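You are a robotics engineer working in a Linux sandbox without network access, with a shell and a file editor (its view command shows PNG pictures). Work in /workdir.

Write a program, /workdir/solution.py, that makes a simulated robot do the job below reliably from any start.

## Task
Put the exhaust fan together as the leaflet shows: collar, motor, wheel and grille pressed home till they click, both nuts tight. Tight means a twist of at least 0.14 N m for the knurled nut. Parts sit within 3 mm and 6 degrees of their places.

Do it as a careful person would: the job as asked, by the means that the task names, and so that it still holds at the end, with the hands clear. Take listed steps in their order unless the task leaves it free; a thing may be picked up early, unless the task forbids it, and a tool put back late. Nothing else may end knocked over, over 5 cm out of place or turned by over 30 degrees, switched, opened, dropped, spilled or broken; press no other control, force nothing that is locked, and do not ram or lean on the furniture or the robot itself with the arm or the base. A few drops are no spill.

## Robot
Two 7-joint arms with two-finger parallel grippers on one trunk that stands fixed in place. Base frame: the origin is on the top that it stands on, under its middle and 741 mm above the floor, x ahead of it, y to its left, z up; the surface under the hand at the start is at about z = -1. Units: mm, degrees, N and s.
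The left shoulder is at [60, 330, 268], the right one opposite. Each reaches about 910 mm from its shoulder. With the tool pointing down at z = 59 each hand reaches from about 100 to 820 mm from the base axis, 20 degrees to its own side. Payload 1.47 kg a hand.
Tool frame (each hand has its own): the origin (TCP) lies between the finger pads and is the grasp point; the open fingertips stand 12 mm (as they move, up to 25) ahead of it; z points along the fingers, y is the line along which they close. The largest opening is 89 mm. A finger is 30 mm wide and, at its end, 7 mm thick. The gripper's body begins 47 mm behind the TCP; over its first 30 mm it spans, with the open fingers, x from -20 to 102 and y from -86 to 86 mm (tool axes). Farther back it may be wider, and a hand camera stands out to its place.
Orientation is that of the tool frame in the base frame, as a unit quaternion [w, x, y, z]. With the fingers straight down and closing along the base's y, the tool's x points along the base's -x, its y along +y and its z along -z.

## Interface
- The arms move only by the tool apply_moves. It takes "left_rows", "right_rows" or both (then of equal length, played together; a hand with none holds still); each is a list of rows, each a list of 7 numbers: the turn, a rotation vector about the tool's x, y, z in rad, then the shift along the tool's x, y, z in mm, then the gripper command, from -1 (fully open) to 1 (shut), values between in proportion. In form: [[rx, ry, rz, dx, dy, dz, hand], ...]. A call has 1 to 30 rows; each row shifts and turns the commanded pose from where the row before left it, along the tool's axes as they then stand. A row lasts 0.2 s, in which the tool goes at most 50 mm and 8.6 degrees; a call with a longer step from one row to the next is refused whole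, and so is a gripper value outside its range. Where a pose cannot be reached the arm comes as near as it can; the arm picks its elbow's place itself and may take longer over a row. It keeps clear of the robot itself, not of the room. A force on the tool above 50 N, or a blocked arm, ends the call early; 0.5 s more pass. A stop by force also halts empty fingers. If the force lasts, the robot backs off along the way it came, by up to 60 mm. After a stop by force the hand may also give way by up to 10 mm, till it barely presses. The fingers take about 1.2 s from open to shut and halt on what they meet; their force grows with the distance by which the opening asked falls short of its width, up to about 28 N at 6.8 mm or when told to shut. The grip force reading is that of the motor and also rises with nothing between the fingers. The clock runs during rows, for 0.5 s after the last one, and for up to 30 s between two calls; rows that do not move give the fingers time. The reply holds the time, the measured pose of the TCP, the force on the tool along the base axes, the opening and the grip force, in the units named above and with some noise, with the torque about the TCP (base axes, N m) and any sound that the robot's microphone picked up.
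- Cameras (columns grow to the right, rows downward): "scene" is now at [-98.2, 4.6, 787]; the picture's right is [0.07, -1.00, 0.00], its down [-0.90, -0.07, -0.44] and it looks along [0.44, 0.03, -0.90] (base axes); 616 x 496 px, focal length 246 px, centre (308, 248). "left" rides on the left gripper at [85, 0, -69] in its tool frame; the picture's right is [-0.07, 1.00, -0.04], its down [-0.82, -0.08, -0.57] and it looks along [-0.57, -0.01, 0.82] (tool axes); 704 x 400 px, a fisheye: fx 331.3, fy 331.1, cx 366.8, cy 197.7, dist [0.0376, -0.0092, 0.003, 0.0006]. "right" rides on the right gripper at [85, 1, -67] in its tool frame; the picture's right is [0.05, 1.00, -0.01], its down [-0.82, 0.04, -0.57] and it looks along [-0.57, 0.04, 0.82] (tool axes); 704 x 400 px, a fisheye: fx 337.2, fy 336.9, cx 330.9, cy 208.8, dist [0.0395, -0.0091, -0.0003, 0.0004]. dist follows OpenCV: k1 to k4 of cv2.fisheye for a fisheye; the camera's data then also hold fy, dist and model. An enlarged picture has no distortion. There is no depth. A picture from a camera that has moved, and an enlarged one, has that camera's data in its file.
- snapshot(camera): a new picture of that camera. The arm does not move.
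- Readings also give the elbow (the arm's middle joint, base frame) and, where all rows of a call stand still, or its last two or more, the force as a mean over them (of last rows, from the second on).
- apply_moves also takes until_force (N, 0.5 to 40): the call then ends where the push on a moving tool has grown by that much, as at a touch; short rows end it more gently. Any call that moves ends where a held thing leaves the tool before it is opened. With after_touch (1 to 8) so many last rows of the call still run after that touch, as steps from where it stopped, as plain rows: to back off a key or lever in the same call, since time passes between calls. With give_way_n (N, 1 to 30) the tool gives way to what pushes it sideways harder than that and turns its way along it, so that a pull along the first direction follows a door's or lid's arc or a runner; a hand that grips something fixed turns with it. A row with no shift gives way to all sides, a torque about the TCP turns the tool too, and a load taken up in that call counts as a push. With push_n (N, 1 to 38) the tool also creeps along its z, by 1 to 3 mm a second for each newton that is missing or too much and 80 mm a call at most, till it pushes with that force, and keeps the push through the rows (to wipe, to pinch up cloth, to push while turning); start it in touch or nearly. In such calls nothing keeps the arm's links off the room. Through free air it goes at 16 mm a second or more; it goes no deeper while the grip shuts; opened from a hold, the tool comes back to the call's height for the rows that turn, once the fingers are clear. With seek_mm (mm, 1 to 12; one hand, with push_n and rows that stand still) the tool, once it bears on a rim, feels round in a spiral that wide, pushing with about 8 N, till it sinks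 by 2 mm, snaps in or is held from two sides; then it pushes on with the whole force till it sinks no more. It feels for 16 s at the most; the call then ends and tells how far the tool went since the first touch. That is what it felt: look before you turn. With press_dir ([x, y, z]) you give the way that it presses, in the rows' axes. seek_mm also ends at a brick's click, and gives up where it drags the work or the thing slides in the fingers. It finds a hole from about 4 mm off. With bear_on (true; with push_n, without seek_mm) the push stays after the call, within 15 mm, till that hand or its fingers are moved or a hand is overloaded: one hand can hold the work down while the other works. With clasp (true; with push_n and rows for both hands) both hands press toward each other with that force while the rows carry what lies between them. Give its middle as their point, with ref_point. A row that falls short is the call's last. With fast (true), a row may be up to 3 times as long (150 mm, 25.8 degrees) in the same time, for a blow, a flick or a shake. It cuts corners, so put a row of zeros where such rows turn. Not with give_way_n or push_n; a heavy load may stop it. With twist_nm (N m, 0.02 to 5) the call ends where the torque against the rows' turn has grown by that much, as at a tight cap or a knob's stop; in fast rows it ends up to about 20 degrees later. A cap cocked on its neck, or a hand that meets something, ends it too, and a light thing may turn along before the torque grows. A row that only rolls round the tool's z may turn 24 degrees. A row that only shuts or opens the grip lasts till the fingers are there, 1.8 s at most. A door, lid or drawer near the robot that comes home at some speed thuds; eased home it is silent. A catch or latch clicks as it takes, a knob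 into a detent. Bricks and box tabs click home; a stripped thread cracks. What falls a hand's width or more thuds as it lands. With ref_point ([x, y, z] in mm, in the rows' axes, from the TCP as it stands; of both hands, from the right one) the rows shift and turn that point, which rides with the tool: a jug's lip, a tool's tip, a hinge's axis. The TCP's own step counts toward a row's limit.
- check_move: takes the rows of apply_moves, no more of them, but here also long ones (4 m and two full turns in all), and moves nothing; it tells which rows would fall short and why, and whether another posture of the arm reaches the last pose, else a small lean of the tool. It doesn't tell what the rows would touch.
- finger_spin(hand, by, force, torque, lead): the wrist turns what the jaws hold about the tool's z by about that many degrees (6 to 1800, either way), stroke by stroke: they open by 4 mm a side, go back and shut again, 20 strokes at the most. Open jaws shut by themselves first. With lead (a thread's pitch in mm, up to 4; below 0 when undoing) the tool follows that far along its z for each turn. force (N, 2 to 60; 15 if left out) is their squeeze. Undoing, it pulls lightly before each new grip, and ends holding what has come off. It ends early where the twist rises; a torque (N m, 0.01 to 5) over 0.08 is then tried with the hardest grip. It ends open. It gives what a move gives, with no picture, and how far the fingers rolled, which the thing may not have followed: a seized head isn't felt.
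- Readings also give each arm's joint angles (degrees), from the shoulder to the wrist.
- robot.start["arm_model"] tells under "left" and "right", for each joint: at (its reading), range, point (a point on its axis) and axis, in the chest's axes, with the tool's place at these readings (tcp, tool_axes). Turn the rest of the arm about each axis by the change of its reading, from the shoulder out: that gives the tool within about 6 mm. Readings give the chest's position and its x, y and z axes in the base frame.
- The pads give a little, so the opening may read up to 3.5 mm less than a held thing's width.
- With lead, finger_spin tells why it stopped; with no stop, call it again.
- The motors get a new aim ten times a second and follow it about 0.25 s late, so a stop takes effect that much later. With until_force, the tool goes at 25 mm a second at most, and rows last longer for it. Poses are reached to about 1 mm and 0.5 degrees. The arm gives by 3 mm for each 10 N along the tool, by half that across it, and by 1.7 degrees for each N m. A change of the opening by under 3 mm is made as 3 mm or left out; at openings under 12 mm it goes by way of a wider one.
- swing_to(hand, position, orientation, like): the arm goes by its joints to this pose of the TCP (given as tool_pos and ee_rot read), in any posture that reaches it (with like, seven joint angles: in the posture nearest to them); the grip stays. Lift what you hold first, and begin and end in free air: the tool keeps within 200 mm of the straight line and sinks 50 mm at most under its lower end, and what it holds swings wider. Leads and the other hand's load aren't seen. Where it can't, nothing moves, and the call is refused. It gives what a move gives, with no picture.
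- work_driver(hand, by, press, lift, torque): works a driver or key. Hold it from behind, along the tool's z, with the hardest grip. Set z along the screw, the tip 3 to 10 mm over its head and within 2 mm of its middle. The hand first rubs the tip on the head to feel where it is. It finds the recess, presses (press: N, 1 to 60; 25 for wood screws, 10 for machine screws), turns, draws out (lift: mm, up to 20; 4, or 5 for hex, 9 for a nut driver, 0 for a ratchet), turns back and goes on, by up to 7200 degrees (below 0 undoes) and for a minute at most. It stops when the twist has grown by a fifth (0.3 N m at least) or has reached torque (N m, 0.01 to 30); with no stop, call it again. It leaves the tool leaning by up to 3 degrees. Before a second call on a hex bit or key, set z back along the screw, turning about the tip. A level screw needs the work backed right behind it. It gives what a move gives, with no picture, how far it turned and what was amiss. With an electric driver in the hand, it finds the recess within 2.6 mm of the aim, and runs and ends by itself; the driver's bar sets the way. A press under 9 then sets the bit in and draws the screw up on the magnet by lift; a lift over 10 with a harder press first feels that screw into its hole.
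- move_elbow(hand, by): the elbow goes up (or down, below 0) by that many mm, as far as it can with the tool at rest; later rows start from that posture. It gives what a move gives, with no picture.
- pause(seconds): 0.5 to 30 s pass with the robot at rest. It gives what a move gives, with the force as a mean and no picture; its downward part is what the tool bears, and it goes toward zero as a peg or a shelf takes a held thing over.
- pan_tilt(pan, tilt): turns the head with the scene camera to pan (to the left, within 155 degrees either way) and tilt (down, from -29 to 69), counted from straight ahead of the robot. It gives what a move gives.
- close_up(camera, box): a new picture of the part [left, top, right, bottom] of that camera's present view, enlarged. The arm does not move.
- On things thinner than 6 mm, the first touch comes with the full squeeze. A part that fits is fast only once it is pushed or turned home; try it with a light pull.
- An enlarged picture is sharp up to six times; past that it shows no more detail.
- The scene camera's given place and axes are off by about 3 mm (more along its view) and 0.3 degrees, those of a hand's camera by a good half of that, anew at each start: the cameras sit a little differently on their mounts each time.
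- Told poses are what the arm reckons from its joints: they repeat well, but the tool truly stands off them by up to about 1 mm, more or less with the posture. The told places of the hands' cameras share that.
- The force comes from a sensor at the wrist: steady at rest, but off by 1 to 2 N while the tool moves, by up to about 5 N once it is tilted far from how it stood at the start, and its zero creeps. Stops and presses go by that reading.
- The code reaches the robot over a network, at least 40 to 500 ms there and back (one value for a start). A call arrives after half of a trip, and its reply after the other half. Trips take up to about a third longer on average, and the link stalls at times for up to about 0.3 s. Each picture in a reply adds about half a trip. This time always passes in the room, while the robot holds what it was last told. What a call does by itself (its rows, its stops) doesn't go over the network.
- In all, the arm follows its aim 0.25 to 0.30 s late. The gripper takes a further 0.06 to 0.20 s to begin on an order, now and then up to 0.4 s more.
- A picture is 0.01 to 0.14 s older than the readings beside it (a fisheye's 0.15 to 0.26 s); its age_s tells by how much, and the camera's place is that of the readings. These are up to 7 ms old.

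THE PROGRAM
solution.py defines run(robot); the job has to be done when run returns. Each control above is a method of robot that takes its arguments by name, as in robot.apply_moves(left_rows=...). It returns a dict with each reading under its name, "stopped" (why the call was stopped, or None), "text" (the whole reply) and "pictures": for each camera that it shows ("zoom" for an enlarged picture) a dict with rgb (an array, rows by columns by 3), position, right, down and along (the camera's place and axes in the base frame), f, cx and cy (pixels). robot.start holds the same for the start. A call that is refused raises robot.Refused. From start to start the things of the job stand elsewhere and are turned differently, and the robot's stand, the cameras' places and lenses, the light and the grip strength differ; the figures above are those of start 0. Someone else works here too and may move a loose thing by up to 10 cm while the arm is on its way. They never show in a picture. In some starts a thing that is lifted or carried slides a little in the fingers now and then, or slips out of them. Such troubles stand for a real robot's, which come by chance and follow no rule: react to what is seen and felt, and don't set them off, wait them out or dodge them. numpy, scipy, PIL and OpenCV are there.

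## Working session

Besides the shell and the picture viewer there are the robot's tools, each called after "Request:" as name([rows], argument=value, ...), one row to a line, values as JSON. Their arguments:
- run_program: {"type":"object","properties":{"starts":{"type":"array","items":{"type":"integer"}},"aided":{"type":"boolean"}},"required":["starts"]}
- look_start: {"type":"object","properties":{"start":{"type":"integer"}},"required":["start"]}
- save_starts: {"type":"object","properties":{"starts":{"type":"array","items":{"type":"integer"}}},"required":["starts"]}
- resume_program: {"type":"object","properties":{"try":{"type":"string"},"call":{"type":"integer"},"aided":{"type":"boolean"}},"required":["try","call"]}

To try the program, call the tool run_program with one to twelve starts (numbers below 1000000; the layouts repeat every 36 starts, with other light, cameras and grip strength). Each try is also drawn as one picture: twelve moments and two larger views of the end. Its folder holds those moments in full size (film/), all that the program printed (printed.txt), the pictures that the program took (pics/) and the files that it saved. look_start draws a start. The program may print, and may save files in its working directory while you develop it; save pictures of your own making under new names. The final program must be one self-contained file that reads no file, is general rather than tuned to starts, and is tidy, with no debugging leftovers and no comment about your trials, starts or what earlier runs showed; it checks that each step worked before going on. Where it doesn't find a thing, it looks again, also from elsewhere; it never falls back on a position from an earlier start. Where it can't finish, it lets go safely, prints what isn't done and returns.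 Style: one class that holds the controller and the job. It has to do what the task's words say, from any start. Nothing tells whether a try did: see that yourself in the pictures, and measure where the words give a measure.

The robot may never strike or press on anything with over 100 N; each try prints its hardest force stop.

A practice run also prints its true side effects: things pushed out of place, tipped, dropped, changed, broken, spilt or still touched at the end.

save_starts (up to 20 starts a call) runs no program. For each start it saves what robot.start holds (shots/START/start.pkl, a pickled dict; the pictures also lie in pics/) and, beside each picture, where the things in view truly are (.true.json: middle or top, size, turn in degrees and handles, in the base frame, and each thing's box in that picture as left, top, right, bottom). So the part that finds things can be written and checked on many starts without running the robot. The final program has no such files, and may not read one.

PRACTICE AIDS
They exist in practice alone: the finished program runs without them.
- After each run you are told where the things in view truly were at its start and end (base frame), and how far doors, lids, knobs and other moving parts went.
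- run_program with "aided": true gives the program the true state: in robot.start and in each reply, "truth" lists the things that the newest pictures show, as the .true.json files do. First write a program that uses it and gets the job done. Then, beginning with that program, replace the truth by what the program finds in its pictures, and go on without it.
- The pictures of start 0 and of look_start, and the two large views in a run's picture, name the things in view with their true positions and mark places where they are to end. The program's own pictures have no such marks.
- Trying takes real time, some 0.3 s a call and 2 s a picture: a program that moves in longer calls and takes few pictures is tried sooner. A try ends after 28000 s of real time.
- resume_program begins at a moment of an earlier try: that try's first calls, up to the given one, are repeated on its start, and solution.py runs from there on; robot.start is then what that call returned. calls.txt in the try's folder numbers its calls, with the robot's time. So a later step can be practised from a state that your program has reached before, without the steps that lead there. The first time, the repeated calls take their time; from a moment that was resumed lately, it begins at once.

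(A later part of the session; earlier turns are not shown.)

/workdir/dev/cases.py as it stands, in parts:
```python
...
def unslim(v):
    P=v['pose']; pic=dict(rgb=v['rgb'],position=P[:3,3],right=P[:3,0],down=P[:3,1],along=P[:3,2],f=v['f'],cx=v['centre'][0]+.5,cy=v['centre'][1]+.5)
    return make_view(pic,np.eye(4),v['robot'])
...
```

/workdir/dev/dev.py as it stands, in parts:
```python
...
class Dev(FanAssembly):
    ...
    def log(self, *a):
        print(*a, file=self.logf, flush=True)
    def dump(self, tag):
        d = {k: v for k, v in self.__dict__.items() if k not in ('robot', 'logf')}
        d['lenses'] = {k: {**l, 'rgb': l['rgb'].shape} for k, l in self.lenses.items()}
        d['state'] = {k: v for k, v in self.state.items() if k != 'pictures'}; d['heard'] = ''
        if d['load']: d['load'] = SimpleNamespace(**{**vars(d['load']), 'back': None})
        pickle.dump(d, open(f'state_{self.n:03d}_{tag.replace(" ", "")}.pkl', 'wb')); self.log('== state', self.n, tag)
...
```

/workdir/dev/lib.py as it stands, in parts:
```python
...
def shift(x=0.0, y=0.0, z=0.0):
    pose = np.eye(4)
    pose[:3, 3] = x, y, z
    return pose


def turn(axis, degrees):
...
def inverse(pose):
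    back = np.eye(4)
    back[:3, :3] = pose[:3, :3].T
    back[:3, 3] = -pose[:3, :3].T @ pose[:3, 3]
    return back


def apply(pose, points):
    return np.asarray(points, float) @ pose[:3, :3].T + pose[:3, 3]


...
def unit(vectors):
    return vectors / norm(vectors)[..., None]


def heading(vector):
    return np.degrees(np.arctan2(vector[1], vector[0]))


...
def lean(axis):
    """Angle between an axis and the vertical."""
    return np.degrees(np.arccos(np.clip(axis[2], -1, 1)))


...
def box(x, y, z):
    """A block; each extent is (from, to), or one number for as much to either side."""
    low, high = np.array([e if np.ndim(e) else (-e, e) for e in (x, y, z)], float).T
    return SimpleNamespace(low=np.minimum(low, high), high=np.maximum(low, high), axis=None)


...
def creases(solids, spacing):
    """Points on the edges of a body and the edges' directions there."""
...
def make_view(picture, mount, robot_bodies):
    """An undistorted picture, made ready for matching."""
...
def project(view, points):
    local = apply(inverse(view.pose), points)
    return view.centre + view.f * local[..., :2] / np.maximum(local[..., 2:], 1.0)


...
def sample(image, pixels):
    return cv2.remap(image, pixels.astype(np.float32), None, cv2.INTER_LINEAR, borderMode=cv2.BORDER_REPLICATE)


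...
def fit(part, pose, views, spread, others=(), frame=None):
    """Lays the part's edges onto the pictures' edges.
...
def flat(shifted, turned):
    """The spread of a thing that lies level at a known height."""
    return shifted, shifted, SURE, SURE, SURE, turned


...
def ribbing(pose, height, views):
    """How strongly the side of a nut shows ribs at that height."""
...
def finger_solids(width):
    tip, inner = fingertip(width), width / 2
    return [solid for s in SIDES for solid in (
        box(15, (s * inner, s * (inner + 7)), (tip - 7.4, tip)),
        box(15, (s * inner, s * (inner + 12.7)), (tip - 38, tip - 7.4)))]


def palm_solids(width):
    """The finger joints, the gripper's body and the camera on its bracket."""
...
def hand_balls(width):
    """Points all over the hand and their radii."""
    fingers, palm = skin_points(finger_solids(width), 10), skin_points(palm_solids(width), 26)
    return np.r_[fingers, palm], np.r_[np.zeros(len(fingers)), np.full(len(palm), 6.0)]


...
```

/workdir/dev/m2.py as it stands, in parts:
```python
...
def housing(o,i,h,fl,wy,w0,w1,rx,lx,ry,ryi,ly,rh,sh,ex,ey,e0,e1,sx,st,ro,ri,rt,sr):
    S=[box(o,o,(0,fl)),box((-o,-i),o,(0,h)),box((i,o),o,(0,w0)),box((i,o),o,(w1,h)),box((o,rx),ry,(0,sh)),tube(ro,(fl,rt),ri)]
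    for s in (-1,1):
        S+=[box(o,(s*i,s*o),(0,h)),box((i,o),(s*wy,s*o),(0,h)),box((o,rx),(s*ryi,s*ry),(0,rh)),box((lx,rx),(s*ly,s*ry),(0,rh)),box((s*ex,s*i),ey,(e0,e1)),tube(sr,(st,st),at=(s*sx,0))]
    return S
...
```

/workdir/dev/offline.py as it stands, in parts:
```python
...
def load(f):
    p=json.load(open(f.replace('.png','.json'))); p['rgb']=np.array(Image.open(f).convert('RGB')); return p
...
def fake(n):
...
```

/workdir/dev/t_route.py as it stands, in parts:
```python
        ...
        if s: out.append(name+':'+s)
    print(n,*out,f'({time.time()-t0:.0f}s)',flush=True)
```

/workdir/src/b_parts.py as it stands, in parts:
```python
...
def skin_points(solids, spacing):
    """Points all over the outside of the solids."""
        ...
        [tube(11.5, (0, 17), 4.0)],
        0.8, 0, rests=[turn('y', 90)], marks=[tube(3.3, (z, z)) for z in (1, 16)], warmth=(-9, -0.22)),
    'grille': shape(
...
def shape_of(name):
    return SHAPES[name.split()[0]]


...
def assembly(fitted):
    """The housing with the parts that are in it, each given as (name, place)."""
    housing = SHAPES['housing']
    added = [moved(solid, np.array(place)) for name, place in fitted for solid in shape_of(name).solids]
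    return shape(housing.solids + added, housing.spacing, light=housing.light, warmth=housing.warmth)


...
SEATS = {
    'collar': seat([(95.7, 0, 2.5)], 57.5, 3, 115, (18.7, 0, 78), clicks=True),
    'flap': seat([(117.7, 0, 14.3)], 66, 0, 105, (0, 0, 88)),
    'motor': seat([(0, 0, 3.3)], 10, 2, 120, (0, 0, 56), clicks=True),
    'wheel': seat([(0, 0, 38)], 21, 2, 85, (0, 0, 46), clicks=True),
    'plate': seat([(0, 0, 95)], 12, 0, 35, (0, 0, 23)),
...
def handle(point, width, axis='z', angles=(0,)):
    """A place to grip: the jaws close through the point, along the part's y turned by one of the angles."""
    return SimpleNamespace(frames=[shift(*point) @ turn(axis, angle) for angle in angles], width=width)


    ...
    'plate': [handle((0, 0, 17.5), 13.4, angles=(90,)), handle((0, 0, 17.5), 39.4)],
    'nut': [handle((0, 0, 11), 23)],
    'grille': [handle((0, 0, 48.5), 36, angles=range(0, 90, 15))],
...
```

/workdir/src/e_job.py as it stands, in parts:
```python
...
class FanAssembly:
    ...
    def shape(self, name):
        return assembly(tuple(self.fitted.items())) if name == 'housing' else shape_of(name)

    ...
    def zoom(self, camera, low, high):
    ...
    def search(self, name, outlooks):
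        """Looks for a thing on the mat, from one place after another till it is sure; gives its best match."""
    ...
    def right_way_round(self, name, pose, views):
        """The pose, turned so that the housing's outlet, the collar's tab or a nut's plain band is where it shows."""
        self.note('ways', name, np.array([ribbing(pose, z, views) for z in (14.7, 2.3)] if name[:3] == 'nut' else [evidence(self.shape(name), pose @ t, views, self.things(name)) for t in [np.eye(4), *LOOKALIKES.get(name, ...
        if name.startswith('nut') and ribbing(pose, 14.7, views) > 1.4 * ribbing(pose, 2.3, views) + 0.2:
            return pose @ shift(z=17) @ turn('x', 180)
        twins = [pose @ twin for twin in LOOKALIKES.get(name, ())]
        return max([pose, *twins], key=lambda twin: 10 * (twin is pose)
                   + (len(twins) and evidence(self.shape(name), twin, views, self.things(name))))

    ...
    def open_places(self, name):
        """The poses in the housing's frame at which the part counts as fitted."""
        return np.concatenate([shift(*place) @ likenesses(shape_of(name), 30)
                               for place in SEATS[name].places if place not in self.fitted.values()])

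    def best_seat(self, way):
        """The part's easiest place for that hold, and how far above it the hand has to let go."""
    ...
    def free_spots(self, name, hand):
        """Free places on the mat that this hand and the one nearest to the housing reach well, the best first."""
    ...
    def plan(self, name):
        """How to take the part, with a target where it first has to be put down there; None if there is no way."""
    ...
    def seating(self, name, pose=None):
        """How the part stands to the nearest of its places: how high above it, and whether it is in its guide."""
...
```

Request:
run_program(starts=[42,57,71,36,40,41,44,46,47,48])

```text
start 42: the program ran to its end; ended at 444 s after 314 calls; force stops 0; side effects: none; picture: runs/029_start42/film.png
truly, at the start (base frame, mm): fan housing middle [275.0, -98.0, 46.0], turned -89.0 degrees; damper flap middle [213.0, -586.0, 45.0], turned -110.0 degrees; inlet plate middle [486.0, -493.0, 4.0], turned -109.0 degrees; duct collar middle [447.0, -190.0, 27.0], turned -11.0 degrees; fan motor middle [67.0, -117.0, 21.0], turned -40.0 degrees; blower wheel middle [-43.0, 170.0, 16.0], turned 11.0 degrees; knurled nut middle [44.0, -189.0, 1.0], turned 22.0 degrees; knurled nut middle [372.0, -333.0, 1.0], turned -177.0 degrees; fan grille middle [295.0, 183.0, 21.0], turned 92.0 degrees; leaflet middle [614.0, -133.0, 125.0], turned -81.0 degrees; slotted block middle [213.0, -587.0, 11.0], turned -110.0 degrees
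truly, at the end (base frame, mm): fan housing middle [269.0, -97.0, 46.0], turned -92.0 degrees; damper flap middle [266.0, -210.0, 52.0], turned 88.0 degrees; inlet plate middle [270.0, -93.0, 99.0], turned -92.0 degrees; duct collar middle [265.0, -222.0, 46.0], turned -92.0 degrees; blower wheel middle [269.0, -93.0, 54.0], turned 129.0 degrees; knurled nut middle [44.0, -189.0, 1.0], turned 22.0 degrees; knurled nut middle [372.0, -333.0, 1.0], turned -177.0 degrees; fan grille middle [295.0, 183.0, 21.0], turned 92.0 degrees
Trying again, as the nut 1 lies another way round.
Trying again, as the nut 1 lies where no hand can take it.
Trying again, as the nut 1 lies another way round.
Trying again, as the nut 1 lies where no hand can take it.
Trying again, as the nut 1 lies another way round.
Trying again, as the nut 1 lies where no hand can take it.
Stopped, as the nut 1 could not be fitted. Not done: nut 1, nut 2, grille.

start 57: the program ran to its end; ended at 247 s after 93 calls; force stops 0; side effects: none; picture: runs/029_start57/film.png
truly, at the start (base frame, mm): fan housing middle [239.0, -138.0, 53.0], turned -166.0 degrees; damper flap middle [199.0, -523.0, 52.0], turned -105.0 degrees; inlet plate middle [442.0, -395.0, 11.0], turned -83.0 degrees; duct collar middle [413.0, -103.0, 34.0], turned -147.0 degrees; fan motor middle [118.0, -25.0, 28.0], turned 25.0 degrees; blower wheel middle [114.0, 153.0, 23.0], turned 147.0 degrees; knurled nut middle [92.0, -173.0, 8.0], turned 23.0 degrees; knurled nut middle [208.0, -405.0, 8.0], turned 151.0 degrees; fan grille middle [355.0, 139.0, 28.0], turned -81.0 degrees; slotted block middle [199.0, -524.0, 18.0], turned -105.0 degrees; leaflet middle [624.0, -94.0, 132.0], turned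 -83.0 degrees
truly, at the end (base frame, mm): fan housing middle [239.0, -138.0, 53.0], turned -166.0 degrees; damper flap middle [199.0, -523.0, 52.0], turned -105.0 degrees; inlet plate middle [442.0, -395.0, 11.0], turned -83.0 degrees; duct collar middle [413.0, -103.0, 34.0], turned -147.0 degrees; fan motor middle [118.0, -25.0, 28.0], turned 25.0 degrees; blower wheel middle [114.0, 153.0, 23.0], turned 147.0 degrees; knurled nut middle [67.0, -158.0, 8.0], turned 16.0 degrees; knurled nut middle [208.0, -405.0, 8.0], turned 151.0 degrees; fan grille middle [355.0, 139.0, 28.0], turned -81.0 degrees
Trying again, as the nut 1 lies another way round.
Trying again, as there is no room to put the nut 1 down.
Trying again, as the nut 1 slipped out of the fingers.
Trying again, as the nut 1 lies another way round.
Trying again, as there is no room to put the nut 1 down.
Trying again, as there is no room to put the nut 1 down.
Stopped, as the collar could not be fitted. Not done: collar, flap, motor, wheel, plate, nut 1, nut 2, grille.

start 71: the program ran to its end; ended at 788 s after 412 calls; force stops 0; side effects: none; picture: runs/029_start71/film.png
truly, at the start (base frame, mm): fan housing middle [522.0, -103.0, 49.0], turned -103.0 degrees; damper flap middle [233.0, 100.0, 47.0], turned -172.0 degrees; inlet plate middle [190.0, -175.0, 7.0], turned -1.0 degrees; duct collar middle [460.0, 199.0, 29.0], turned -35.0 degrees; fan motor middle [691.0, 1.0, 23.0], turned -52.0 degrees; blower wheel middle [813.0, 165.0, 18.0], turned -109.0 degrees; knurled nut middle [370.0, 99.0, 4.0], turned 29.0 degrees; knurled nut middle [247.0, 223.0, 4.0], turned -149.0 degrees; fan grille middle [876.0, -103.0, 23.0], turned -166.0 degrees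; slotted block middle [232.0, 100.0, 13.0], turned -172.0 degrees; leaflet middle [538.0, -362.0, 128.0], turned 180.0 degrees
truly, at the end (base frame, mm): fan housing middle [533.0, -56.0, 49.0], turned -103.0 degrees; damper flap middle [507.0, -166.0, 54.0], turned -103.0 degrees; inlet plate middle [534.0, -52.0, 102.0], turned -103.0 degrees; duct collar middle [504.0, -178.0, 48.0], turned -103.0 degrees; fan motor middle [534.0, -52.0, 27.0], turned 1.0 degrees; blower wheel middle [534.0, -52.0, 56.0], turned -151.0 degrees; knurled nut middle [370.0, 99.0, 4.0], turned 29.0 degrees; knurled nut middle [247.0, 223.0, 4.0], turned -149.0 degrees; fan grille middle [876.0, -103.0, 23.0], turned -166.0 degrees
Trying again, as the plate sits askew in the fingers.
Trying again, as the nut 1 lies another way round.
Trying again, as the nut 1 lies where no hand can take it.
Trying again, as the nut 1 lies another way round.
Trying again, as the nut 1 lies where no hand can take it.
Trying again, as the nut 1 lies where no hand can take it.
Trying again, as the nut 1 lies another way round.
Stopped, as the nut 1 could not be fitted. Not done: nut 1, nut 2, grille.

start 36: the program ran to its end; ended at 531 s after 337 calls; force stops 0; side effects: none; picture: runs/029_start36/film.png
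truly, at the start (base frame, mm): fan housing middle [374.0, 87.0, 48.0], turned -124.0 degrees; damper flap middle [246.0, -347.0, 46.0], turned -80.0 degrees; inlet plate middle [421.0, -155.0, 6.0], turned -79.0 degrees; duct collar middle [82.0, 196.0, 28.0], turned -52.0 degrees; fan motor middle [159.0, -36.0, 22.0], turned 144.0 degrees; blower wheel middle [249.0, -250.0, 17.0], turned -179.0 degrees; knurled nut middle [177.0, -92.0, 3.0], turned -119.0 degrees; knurled nut middle [398.0, -411.0, 3.0], turned 68.0 degrees; fan grille middle [454.0, 447.0, 22.0], turned -93.0 degrees; slotted block middle [246.0, -348.0, 12.0], turned -80.0 degrees; leaflet middle [673.0, 35.0, 127.0], turned -86.0 degrees
truly, at the end (base frame, mm): fan housing middle [371.0, 84.0, 48.0], turned -126.0 degrees; damper flap middle [305.0, -8.0, 53.0], turned -126.0 degrees; inlet plate middle [374.0, 87.0, 101.0], turned -126.0 degrees; duct collar middle [298.0, -18.0, 47.0], turned -126.0 degrees; fan motor middle [374.0, 87.0, 26.0], turned 82.0 degrees; blower wheel middle [374.0, 87.0, 55.0], turned 175.0 degrees; knurled nut middle [177.0, -92.0, 3.0], turned -119.0 degrees; knurled nut middle [398.0, -411.0, 3.0], turned 68.0 degrees; fan grille middle [454.0, 447.0, 22.0], turned -93.0 degrees
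Trying again, as the nut 1 lies another way round.
Trying again, as the nut 1 lies where no hand can take it.
Trying again, as the nut 1 lies where no hand can take it.
Trying again, as the nut 1 lies another way round.
Trying again, as the nut 1 lies where no hand can take it.
Trying again, as the nut 1 lies where no hand can take it.
Stopped, as the nut 1 could not be fitted. Not done: nut 1, nut 2, grille.

start 40: the program ran to its end; ended at 660 s after 358 calls; force stops 0; side effects: none; picture: runs/029_start40/film.png
truly, at the start (base frame, mm): fan housing middle [271.0, 55.0, 50.0], turned 6.0 degrees; damper flap middle [221.0, -374.0, 48.0], turned -84.0 degrees; inlet plate middle [466.0, -188.0, 8.0], turned 10.0 degrees; duct collar middle [66.0, 201.0, 30.0], turned 119.0 degrees; fan motor middle [494.0, 152.0, 24.0], turned 75.0 degrees; blower wheel middle [512.0, 15.0, 19.0], turned -109.0 degrees; knurled nut middle [255.0, -258.0, 5.0], turned 152.0 degrees; knurled nut middle [277.0, -97.0, 5.0], turned -126.0 degrees; fan grille middle [336.0, 322.0, 24.0], turned -91.0 degrees; leaflet middle [686.0, 57.0, 129.0], turned -85.0 degrees; slotted block middle [221.0, -376.0, 14.0], turned -84.0 degrees
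truly, at the end (base frame, mm): fan housing middle [271.0, 55.0, 50.0], turned 7.0 degrees; damper flap middle [384.0, 68.0, 56.0], turned 6.0 degrees; inlet plate middle [268.0, 54.0, 103.0], turned 7.0 degrees; duct collar middle [395.0, 70.0, 49.0], turned 6.0 degrees; fan motor middle [267.0, 55.0, 28.0], turned 81.0 degrees; blower wheel middle [267.0, 55.0, 58.0], turned -132.0 degrees; knurled nut middle [255.0, -258.0, 5.0], turned 152.0 degrees; knurled nut middle [277.0, -97.0, 5.0], turned -126.0 degrees; fan grille middle [336.0, 322.0, 24.0], turned -91.0 degrees
Trying again, as the nut 1 lies another way round.
Trying again, as the nut 1 lies where no hand can take it.
Trying again, as the nut 1 lies another way round.
Trying again, as the nut 1 lies where no hand can take it.
Trying again, as the nut 1 lies where no hand can take it.
Trying again, as the nut 1 lies another way round.
Stopped, as the nut 1 could not be fitted. Not done: nut 1, nut 2, grille.

start 41: the program ran to its end; ended at 545 s after 382 calls; force stops 0; side effects: none; picture: runs/029_start41/film.png
truly, at the start (base frame, mm): fan housing middle [364.0, 34.0, 46.0], turned 178.0 degrees; damper flap middle [235.0, -312.0, 44.0], turned -88.0 degrees; inlet plate middle [427.0, -253.0, 4.0], turned -90.0 degrees; duct collar middle [320.0, 482.0, 26.0], turned 72.0 degrees; fan motor middle [241.0, 225.0, 20.0], turned -109.0 degrees; blower wheel middle [204.0, -105.0, 15.0], turned 126.0 degrees; knurled nut middle [145.0, -246.0, 1.0], turned 14.0 degrees; knurled nut middle [159.0, 17.0, 1.0], turned 24.0 degrees; fan grille middle [458.0, 253.0, 20.0], turned -108.0 degrees; leaflet middle [652.0, -15.0, 125.0], turned -93.0 degrees; slotted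 block middle [235.0, -313.0, 10.0], turned -88.0 degrees
truly, at the end (base frame, mm): fan housing middle [363.0, 35.0, 46.0], turned 177.0 degrees; damper flap middle [250.0, 40.0, 52.0], turned 177.0 degrees; inlet plate middle [368.0, 34.0, 99.0], turned -3.0 degrees; duct collar middle [238.0, 40.0, 45.0], turned 178.0 degrees; fan motor middle [368.0, 35.0, 24.0], turned 159.0 degrees; blower wheel middle [368.0, 35.0, 54.0], turned -178.0 degrees; knurled nut middle [145.0, -246.0, 1.0], turned 14.0 degrees; knurled nut middle [159.0, 17.0, 1.0], turned 24.0 degrees; fan grille middle [458.0, 253.0, 20.0], turned -108.0 degrees
Trying again, as the collar slipped out of the fingers.
Trying again, as the nut 1 lies another way round.
Trying again, as the nut 1 lies where no hand can take it.
Trying again, as the nut 1 lies where no hand can take it.
Trying again, as the nut 1 lies another way round.
Trying again, as the nut 1 lies where no hand can take it.
Trying again, as the nut 1 lies another way round.
Stopped, as the nut 1 could not be fitted. Not done: nut 1, nut 2, grille.

start 44: the program ran to its end; ended at 559 s after 341 calls; force stops 0; side effects: none; picture: runs/029_start44/film.png
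truly, at the start (base frame, mm): fan housing middle [346.0, 180.0, 52.0], turned -98.0 degrees; damper flap middle [163.0, -163.0, 50.0], turned -88.0 degrees; inlet plate middle [454.0, -140.0, 10.0], turned 64.0 degrees; duct collar middle [158.0, -25.0, 32.0], turned -147.0 degrees; fan motor middle [246.0, 341.0, 26.0], turned -76.0 degrees; blower wheel middle [164.0, 616.0, 21.0], turned -139.0 degrees; knurled nut middle [205.0, 127.0, 7.0], turned 95.0 degrees; knurled nut middle [157.0, 193.0, 7.0], turned -119.0 degrees; fan grille middle [430.0, 452.0, 26.0], turned 178.0 degrees; leaflet middle [668.0, 183.0, 131.0], turned -94.0 degrees
truly, at the end (base frame, mm): fan housing middle [346.0, 180.0, 52.0], turned -98.0 degrees; damper flap middle [328.0, 69.0, 57.0], turned -98.0 degrees; inlet plate middle [346.0, 184.0, 105.0], turned 81.0 degrees; duct collar middle [327.0, 56.0, 51.0], turned -98.0 degrees; fan motor middle [346.0, 184.0, 30.0], turned -144.0 degrees; blower wheel middle [346.0, 184.0, 59.0], turned 96.0 degrees; knurled nut middle [205.0, 127.0, 7.0], turned 95.0 degrees; knurled nut middle [157.0, 193.0, 7.0], turned -119.0 degrees; fan grille middle [430.0, 452.0, 26.0], turned 178.0 degrees
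Trying again, as the nut 1 lies another way round.
Trying again, as the nut 1 lies where no hand can take it.
Trying again, as the nut 1 lies where no hand can take it.
Trying again, as the nut 1 lies where no hand can take it.
Trying again, as the nut 1 lies where no hand can take it.
Trying again, as the nut 1 lies where no hand can take it.
Stopped, as the nut 1 could not be fitted. Not done: nut 1, nut 2, grille.

start 46: the program ran to its end; ended at 533 s after 342 calls; force stops 0; side effects: none; picture: runs/029_start46/film.png
truly, at the start (base frame, mm): fan housing middle [180.0, 54.0, 49.0], turned 91.0 degrees; damper flap middle [309.0, -299.0, 48.0], turned -119.0 degrees; inlet plate middle [489.0, -353.0, 7.0], turned 174.0 degrees; duct collar middle [94.0, -195.0, 30.0], turned 95.0 degrees; fan motor middle [420.0, 137.0, 24.0], turned -165.0 degrees; blower wheel middle [268.0, 304.0, 19.0], turned -81.0 degrees; knurled nut middle [319.0, -158.0, 4.0], turned 65.0 degrees; knurled nut middle [224.0, -179.0, 4.0], turned 58.0 degrees; fan grille middle [476.0, 306.0, 24.0], turned -2.0 degrees; slotted block middle [309.0, -300.0, 14.0], turned -119.0 degrees; leaflet middle [685.0, 2.0, 129.0], turned -96.0 degrees
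truly, at the end (base frame, mm): fan housing middle [180.0, 57.0, 49.0], turned 92.0 degrees; damper flap middle [176.0, 170.0, 55.0], turned 92.0 degrees; inlet plate middle [179.0, 53.0, 102.0], turned 92.0 degrees; duct collar middle [176.0, 182.0, 49.0], turned 92.0 degrees; fan motor middle [180.0, 52.0, 28.0], turned -133.0 degrees; blower wheel middle [180.0, 52.0, 57.0], turned -139.0 degrees; knurled nut middle [319.0, -158.0, 4.0], turned 65.0 degrees; knurled nut middle [224.0, -179.0, 4.0], turned 58.0 degrees; fan grille middle [476.0, 306.0, 24.0], turned -2.0 degrees
Trying again, as the plate slipped out of the fingers.
Trying again, as the nut 1 lies another way round.
Trying again, as the nut 1 lies where no hand can take it.
Trying again, as the nut 1 lies another way round.
Trying again, as the nut 1 lies where no hand can take it.
Trying again, as the nut 1 lies another way round.
Trying again, as the nut 1 lies where no hand can take it.
Stopped, as the nut 1 could not be fitted. Not done: nut 1, nut 2, grille.

start 47: the program ran to its end; ended at 737 s after 394 calls; force stops 0; side effects: none; picture: runs/029_start47/film.png
truly, at the start (base frame, mm): fan housing middle [263.0, 16.0, 49.0], turned 119.0 degrees; damper flap middle [268.0, -437.0, 48.0], turned -108.0 degrees; inlet plate middle [365.0, -249.0, 7.0], turned 80.0 degrees; duct collar middle [145.0, -196.0, 30.0], turned 65.0 degrees; fan motor middle [125.0, 220.0, 24.0], turned 138.0 degrees; blower wheel middle [215.0, 426.0, 19.0], turned 26.0 degrees; knurled nut middle [173.0, -304.0, 4.0], turned -17.0 degrees; knurled nut middle [410.0, -90.0, 4.0], turned 28.0 degrees; fan grille middle [503.0, 367.0, 24.0], turned 47.0 degrees; leaflet middle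 [653.0, -40.0, 128.0], turned -87.0 degrees; slotted block middle [267.0, -438.0, 14.0], turned -108.0 degrees
truly, at the end (base frame, mm): fan housing middle [263.0, 16.0, 49.0], turned 119.0 degrees; damper flap middle [209.0, 116.0, 55.0], turned -61.0 degrees; inlet plate middle [265.0, 13.0, 102.0], turned 118.0 degrees; duct collar middle [203.0, 126.0, 49.0], turned 119.0 degrees; fan motor middle [265.0, 13.0, 28.0], turned -162.0 degrees; blower wheel middle [265.0, 13.0, 57.0], turned 26.0 degrees; knurled nut middle [173.0, -304.0, 4.0], turned -17.0 degrees; knurled nut middle [410.0, -90.0, 4.0], turned 28.0 degrees; fan grille middle [503.0, 367.0, 24.0], turned 47.0 degrees
Trying again, as the collar slipped out of the fingers.
Trying again, as the nut 1 lies another way round.
Trying again, as the nut 1 lies where no hand can take it.
Trying again, as the nut 1 lies another way round.
Trying again, as the nut 1 lies where no hand can take it.
Trying again, as the nut 1 lies another way round.
Trying again, as the nut 1 lies where no hand can take it.
Stopped, as the nut 1 could not be fitted. Not done: nut 1, nut 2, grille.

start 48: the program ran to its end; ended at 695 s after 395 calls; force stops 0; side effects: none; picture: runs/029_start48/film.png
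truly, at the start (base frame, mm): fan housing middle [498.0, -30.0, 52.0], turned -86.0 degrees; damper flap middle [144.0, 113.0, 50.0], turned 138.0 degrees; inlet plate middle [242.0, -110.0, 10.0], turned 8.0 degrees; duct collar middle [859.0, 16.0, 32.0], turned -123.0 degrees; fan motor middle [718.0, 50.0, 26.0], turned -158.0 degrees; blower wheel middle [305.0, 100.0, 21.0], turned 146.0 degrees; knurled nut middle [255.0, 203.0, 7.0], turned -36.0 degrees; knurled nut middle [432.0, 233.0, 7.0], turned 177.0 degrees; fan grille middle [848.0, -219.0, 26.0], turned -180.0 degrees; leaflet middle [469.0, -365.0, 131.0], turned 174.0 degrees; slotted block middle [143.0, 114.0, 16.0], turned 138.0 degrees
truly, at the end (base frame, mm): fan housing middle [498.0, -30.0, 52.0], turned -86.0 degrees; damper flap middle [506.0, -144.0, 57.0], turned -86.0 degrees; inlet plate middle [498.0, -26.0, 105.0], turned 94.0 degrees; duct collar middle [506.0, -155.0, 51.0], turned -86.0 degrees; fan motor middle [497.0, -26.0, 30.0], turned 146.0 degrees; blower wheel middle [497.0, -26.0, 59.0], turned 149.0 degrees; knurled nut middle [255.0, 203.0, 7.0], turned -36.0 degrees; knurled nut middle [432.0, 233.0, 7.0], turned 177.0 degrees; fan grille middle [848.0, -219.0, 26.0], turned -180.0 degrees
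Trying again, as the collar lies where no hand can take it.
Trying again, as the collar is no longer where it was.
Trying again, as the nut 1 lies another way round.
Trying again, as the nut 1 lies where no hand can take it.
Trying again, as the nut 1 lies where no hand can take it.
Trying again, as the nut 1 lies another way round.
Trying again, as the nut 1 lies where no hand can take it.
Trying again, as the nut 1 lies another way round.
Stopped, as the nut 1 could not be fitted. Not done: nut 1, nut 2, grille.
```

```bash
cd /workdir; grep -h "ways nut" runs/029_*/log.txt | awk 'NR%3==0{printf "%s %s | ",$4,$5}'; echo; grep -h "ways collar" runs/029_*/log.txt | sed 's/ *ways collar//; s/\.[0-9]*//g; s/  */ /g' | tr '\n' ' '; cat > dev/pics.py <<'E'
from dev.offline import *
import re,os
def shots(run,pattern):
    """(tag, raw view, logged xyz, line) for logged overlays"""
    fs=sorted(glob.glob(f'{run}/pics/*zoom.png')); cache=f'{run}/thumbs.npy'
    th=lambda f: np.array(Image.open(f).convert('RGB').resize((16,16),Image.BOX),float)
    T=np.load(cache) if os.path.exists(cache) else np.array([th(f) for f in fs]); np.save(cache,T)
    for l in open(f'{run}/log.txt'):
        m=re.search(pattern+r'.*?\[(.*?)\].* (o\d+_\w+\.jpg)',l)
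        if m:
            k=np.abs(T-th(f'{run}/{m[2]}')).sum((1,2,3)).argmin()
            yield m[2],make_view(load(fs[k]),np.eye(4),[]),np.array(m[1].split(),float),l
E
cat > dev/t14.py <<'E'
from dev.pics import *
D=[]
for run in ['runs/028_start57','runs/028_start43','runs/028_start37']+sorted(glob.glob('runs/029_*')):
    for tag,v,p,l in itertools.islice(shots(run,r'measure nut \d 0\.[6-9]'),1 if '029' in run else 3):
        part=shape_of('nut'); best=fit(part,shift(*p),[v],flat(3,1))
        if best.score<.6:
            best=max((fit(part,shift(*p)@turn('z',a)@turn('y',90),[v],flat(3,8)) for a in range(0,360,20)),key=lambda f:f.score)
        D.append((run[-6:]+tag,dict(rgb=v.rgb,pose=v.pose,f=v.f,centre=v.centre,robot=[]),best.pose))
pickle.dump(D,open('v/nuts.pkl','wb'))
E
python3 -m dev.t14; cat > dev/t15.py <<'E'
from dev.cases import *
ims=[]
for tag,v,pose in pickle.load(open('v/nuts.pkl','rb')):
    v=unslim(v); eye=apply(inverse(pose),v.pose[:3,3])
    a=np.radians(heading(eye)+np.arange(-75,75,1.)); z=np.arange(20,-3,-.15)[:,None]+0*a
    im=sample(v.rgb,project(v,apply(pose,np.stack([11.5*np.cos(a)+0*z,11.5*np.sin(a)+0*z,z],-1))))
    im=np.clip(im*(110/im[50:110].mean()),0,255).astype(np.uint8); im[[20,133],::4]=(0,255,0)
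    cv2.putText(im,f'{lean(unit(eye)):.0f}',(3,14),0,.5,(255,255,0),1); ims.append(im)
ims+=[ims[0]*0]*(-len(ims)%10)
Image.fromarray(np.vstack([np.hstack(ims[i:i+10]) for i in range(0,len(ims),10)])).save('v/a.png')
E
python3 -m dev.t15
```

```text
[3.99 1.5 | [5.1 1.68] | [11.34 1.99] | [3.95 1.24] | [10.18 2.14] | [7.55 1.3 | [9.81 2.78] | [8.68 1.53] | [8.3 3.22] | 
 [548 404 477 385]  [384 281 349 281]  [428 204 367 153]  [597 422 538 444]  [461 256 400 283]  [204 182 186 185]  [301 1 251 50]  [166 128 143 113]  [144 115 168 129]  [130 138 118 159]  [118 158 131 137]  [399 245 350 223]  [351 223 399 244]  [-75 -64 -56 -55]  [0 0 6 0 ]  [-41 -97 -72 -49]  [-148 -180 -138 -129]  [-117 -94 -73 -92]  [-101 -127 -100 -82]  [325 197 291 198]  [-199 -202 -180 -199]  [-70 -97 -67 -83]  [-172 -195 -188 -174]  [-0 -1 -0 -1]  [373 259 308 262]  [356 250 299 255]  [320 277 275 280]  [380 308 395 295]  [279 244 255 259]  [802 588 718 555]  [257 173 225 173]  [227 182 184 181]  [486 300 403 314]  [311 254 289 253]  [376 149 334 192]  [634 439 554 447]  [252 208 238 207 ]  [573 318 500 279 ]  [-247 -195 -202 -202]  [-185 -196 -167 -197]  [-239 -223 -223 -279]  [-220 -217 -217 -275]  [-44 -52 -50 -49]  [-57 -54 -56 -60]  [-53 -65 -71 -92]  [ 2 -169 -45 -131]  [ 24 -54 0 -102]  [ 0 -103 22 -54]  [ -32 -99 -26 -152]  [-197 -174 -218 -183]  [-190 -238 -232 -242]  [-266 -315 -321 -299]  [-173 -170 -186 -176]  [ -21 -129 -47 -89]  [-177 -283 -175 -227]  [-129 -185 -183 -122 ]  [-264 -333 -254 -281]  [ -40 -69 -23 -109]  [-232 -265 -234 -314]  [-128 -119 -107 -165]  [-175 -136 -126 -174]  [ -87 -136 -102 -80]  [-162 -131 -169 -187]  [-10 -77 -32 -46]  [-17 -25 -14 -62]  [-174 -204 -197 -176]  [ -52 -123 -69 -87 ]  [ 0 0 0 -8]  [ 0 0 0 -9]  [ -7 -12 6 -12]  [-107 -142 -159 -190]  [0 0 0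 0]  [ -31 -64 -28 -104]  [0 0 0 0]  [0 0 0 0]  [0 0 0 0]  [-120 -125 -128 -124 ]  [-2 -2 -2 -2]  [ -64 -171 -111 -109]  [0 0 0 0]  [ -69 -176 -133 -121]  [-6 -5 -6 -5]  [-109 -99 -68 -157]  [-118 -106 -89 -159]  [-48 -56 -22 -55 ]  [-25 -69 -52 -73]  [-146 -142 -163 -161]  [-124 -127 -117 -140]  [-173 -186 -169 -162]  [-150 -185 -151 -143]  [-24 -51 -48 -52]  [-162 -131 -123 -148]  [ -84 -113 -67 -71]  [ 28 -38 28 -71]  [ -91 -105 -48 -86]  [ 9 -62 7 -54]  [ 0 -10 0 0 ]  [0 0 0 0]  [-48 -42 -40 -68]  [-3 -1 5 10]  [-81 -46 -57 -18]  [-8 -6 -8 -6]  [-15 -13 -15 -13]  [-111 -131 -84 -149]  [-7 -7 -7 -7 ]  [-14 -13 -14 -13]  [-19 -16 -19 -16 ]  [-6 -7 -6 -7]  [0 0 0 0]  [224 89 192 -0]  [628 462 547 412]  [512 561 461 642]  [460 643 512 562]  [-43 -71 -30 -55]  [-14 -20 -40 -26]  [-13 -27 -19 -48]  [-21 -49 -20 -27]  [-50 -23 -25 -21]  [-116 -101 -103 -147]  [-73 -86 -56 -42]  [-120 -150 -134 -104]  [-37 -67 -64 -48]  [1 1 1 1]  [-56 -60 -63 -73]  [0 0 0 0]  [ -30 -164 -75 -62]  [657 473 576 422]  [508 561 457 640]  [454 640 506 559]  [578 428 656 479 ]  [ 88 -152 58 -245]  [ 119 -192 61 -292]  [ 66 -315 90 -217]  [ 40 -81 58 -139]  [-183 -224 -173 -236]  [-150 -166 -159 -149]  [-193 -257 -197 -288]  [ -87 -221 -52 -246]  [-1 -0 -1 -0]  [0 0 0 0]  [-0 -0 0 -0]  [0 0 0 0]  [-0 -1 -0 -1]  [-2 -1 0 -1]  [ 78 -102 119 -150]  [ 81 -132 163 -146]  [ 19 -65 2 -96]  [-146 -184 -173 -162]  [-74 -77 -81 -95]  [ -2 -80 -10 -60]  [-12 -24 -49 -33 ]  [-17 -28 -21 -49]  [-39 -21 -9 -17]  [-21 -51 -19 -26]  [ 98 -40 35 -56]  [194 86 109 76]  [0 0 0 0]  [-55 -54 -56 -66]  [ -30 -168 -75 -67]  [0 0 0 0]  [659 476 579 427]  [500 566 448 648]  [446 647 501 565 ]  [579 428 660 476]  [ 86 -151 54 -244]  [ 119 -192 63 -291]  [ 67 -313 90 -216]  [ 13 -140 31 -197]  [-187 -227 -177 -240 ]  [-199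 -222 -208 -227]  [-189 -259 -194 -289]  [ -87 -222 -53 -245]  [0 0 0 0]  [ 2 -2 -2 -2]  [-4 -4 -4 -4]  [0 0 0 0]  [-0 -1 -0 -1]  [-1 -1 -0 -1]  [ 77 -104 117 -151]  [ 13 -107 -5 -158]  [ 15 -67 -0 -97]  [ -71 -79 -86 -103]  [-146 -179 -166 -157]  [ -1 -77 -7 -58]  [-14 -19 -42 -24 ]  [-35 -47 -49 -79]  [-23 -56 -24 -30]  [-41 -20 -10 -17]  [203 95 114 85]  [350 300 316 307]  [217 200 207 200]  [335 437 335 384]  [873 582 771 558]  [326 200 302 199 ]  [428 205 379 156] 
```

View /workdir/v/a.png

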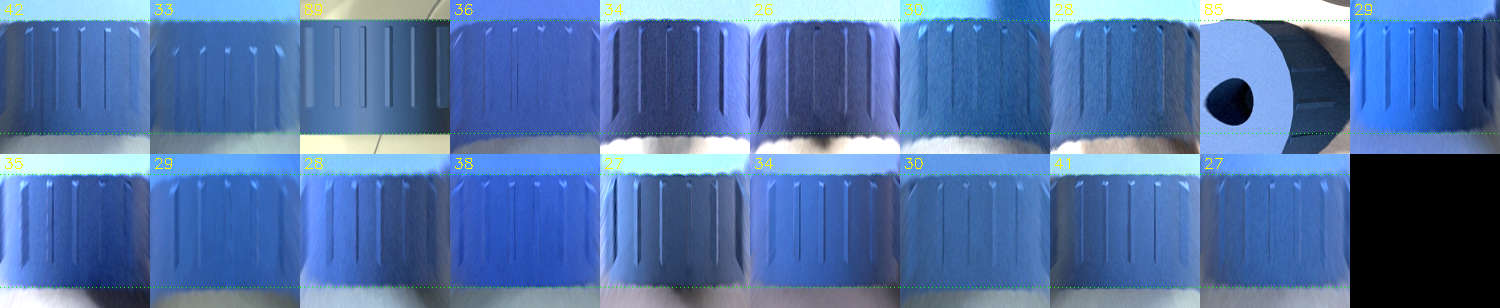

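```bash
cd /workdir; python3 - <<'E'
from dev.ed import *
import re
s=open(J).read(); s=re.sub(r" *self.note\('ways'.*\n","",s); open(J,'w').write(s)
sub(J,"ribbing(pose, 14.7, views) > 1.4 * ribbing(pose, 2.3, views) + 0.2","ribbing(pose, 2.3, views) > ribbing(pose, 14.7, views)")
sub(B,"0.8, 0, rests=[turn('y', 90)],","0.8, 0, rests=[turn('y', 90), turn('y', 180)],")
sub(B,"'nut': [handle((0, 0, 11), 23)],","'nut': [handle((0, 0, 11), 23), handle((0, 0, 6), 23)],")
sub(B,"""    return shape(housing.solids + added, housing.spacing, light=housing.light, warmth=housing.warmth)""","""    hull = housing.solids + added + [box(95, 95, (0, 97))] * ('plate' in dict(fitted))
    return shape(housing.solids + added, housing.spacing, hull=hull, light=housing.light, warmth=housing.warmth)""")
sub(A,"fingers, palm = skin_points(finger_solids(width), 10), skin_points(palm_solids(width), 26)","""fingers = np.r_[skin_points(finger_solids(width), 16), creases(finger_solids(width), 5)[0]]
    palm = skin_points(palm_solids(width), 26)""")
E
cat >> dev/t15.py <<'E'
print([round(float(ribbing(p,2.3,[unslim(v)])/ribbing(p,14.7,[unslim(v)])),2) for t,v,p in pickle.load(open('v/nuts.pkl','rb'))])
E
python3 -m dev.t15
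cat > dev/t_rest.py <<'E'
from dev.offline import *
print(len(hand_balls(30)[0]))
for name in sys.argv[1:]:
  part=shape_of(name)
  for k,rest in enumerate(part.rests):
    j,P,j.table=fake(0); j.poses=P; t0=time.time()
    for n in list(SEATS)[:list(SEATS).index(name)]:
        P[n]=P['housing']@j.open_places(n)[0]; j.fitted[n]=j.seating(n).place; del P[n]
    P[name]=shift(*next(j.free_spots(name,'left')))@turn('z',40*k)@rest; s=''
    for _ in range(5):
        w=j.plan(name)
        if not w: s+='FAIL'; break
        s+=f"{w.hand[0]}{w.width:.0f}/{lean(-(w.pose@w.tool)[:3,2]):.0f}/spot{w.kind[1]}({w.cost:.0f})"
        if w.target is None: s+=f" seat lean {lean(-(j.best_seat(w).pose@w.tool)[:3,2]):.0f}"; break
        P[name]=w.target; s+=f'>{lean(w.target[:3,2]):.0f} '
    print(name,k,s,f'{time.time()-t0:.0f}s',flush=True)
E
export OMP_NUM_THREADS=1 OPENBLAS_NUM_THREADS=1; (python3 -m dev.t_rest "nut 1" motor wheel flap > v/o1 2>&1 & python3 -m dev.t_rest collar >v/o2 2>&1; wait); cat v/o1 v/o2; grep -B8 -A9 "TROUBLE the plate" runs/029_start71/log.txt | grep -v "search\|swing" | cut -c1-140
```

```text
[0.22, 3.17, 0.08, 0.47, 0.29, 0.29, 0.73, 0.33, 2.67, 0.11, 0.4, 0.29, 0.16, 0.33, 0.16, 0.16, 0.3, 0.19, 0.22]
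456
nut 1 0 l23/0/spot4(3) seat lean 0 4s
nut 1 1 FAIL 30s
nut 1 2 FAIL 183s
motor 0 r8/15/spot0(1) seat lean 15 2s
motor 1 r8/0/spot0(12)>90 r8/45/spot0(6)>0 r8/15/spot0(1) seat lean 15 31s
motor 2 r53/11/spot0(14)>90 r8/30/spot0(6)>0 r8/15/spot0(1) seat lean 15 42s
wheel 0 l24/0/spot0(2) seat lean 0 1s
wheel 1 r24/45/spot0(5) seat lean 45 0s
wheel 2 FAIL 0s
flap 0 r32/15/spot0(4) seat lean 15 2s
flap 1 r32/42/spot3(13) seat lean 45 13s
456
collar 0 l8/0/spot0(0) seat lean 0 2s
collar 1 l76/45/spot0(10) seat lean 60 11s
collar 2 l78/30/spot0(11)>90 r8/45/spot0(5) seat lean 45 9s
collar 3 l78/30/spot0(11)>90 l78/45/spot0(8) seat lean 45 20s
collar 4 l78/6/spot0(6)>90 l8/45/spot0(5) seat lean 45 8s
collar 5 l8/6/spot0(5)>90 l8/45/spot0(4) seat lean 45 4s
   ways plate [388.61]
260 604.4 apply l [200.7,-175.1,28.7] F[-0.2,-0.6,0.7] T[0.08,-0.05,-0.04] w52.7/0.1 {'until_force': 6} 
261 605.8 apply l [200.7,-174.9,28.8] F[-0.16,-0.5,0.63] T[0.31,-0.13,0.02] w39.9/28.2  
262 608.0 apply l [201.2,-174.6,97.9] F[0.8,0.7,-0.9] T[0.09,-0.01,-0.12] w39.9/27.1  
   load plate 0.36/0.70 [533.52 -52.35 124.06] d [-0.56  0.06 -0.82 -0.07 -3.91 -0.44] o039_plate.jpg
   TROUBLE the plate sits askew in the fingers
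   cpu 301
268 619.0 apply l [530.6,-63.0,229.2] F[0.0,-0.9,-1.9] T[0.13,0.0,-0.01] w40.3/27.7 {'until_force': 15} 
   load plate 0.41/0.70 [ 240.34 -120.39   44.5 ] d [-0.11  0.09 -0.22  0.28 -4.99 -0.48] o040_plate.jpg
273 627.9 apply l [247.2,-131.7,29.2] F[-0.3,-0.7,-1.3] T[0.08,-0.08,-0.04] w39.9/27.9 {'until_force': 3} stopped in row 15 (left hand): TOU
274 629.1 apply l [247.4,-131.8,29.3] F[-0.02,-0.58,-0.09] T[0.04,-0.02,-0.02] w52.5/0.1  
275 631.3 apply l [246.6,-131.7,109.0] F[0.1,-0.7,0.0] T[0.11,0.0,-0.02] w52.5/0.2  
== state 275 plate_1
```

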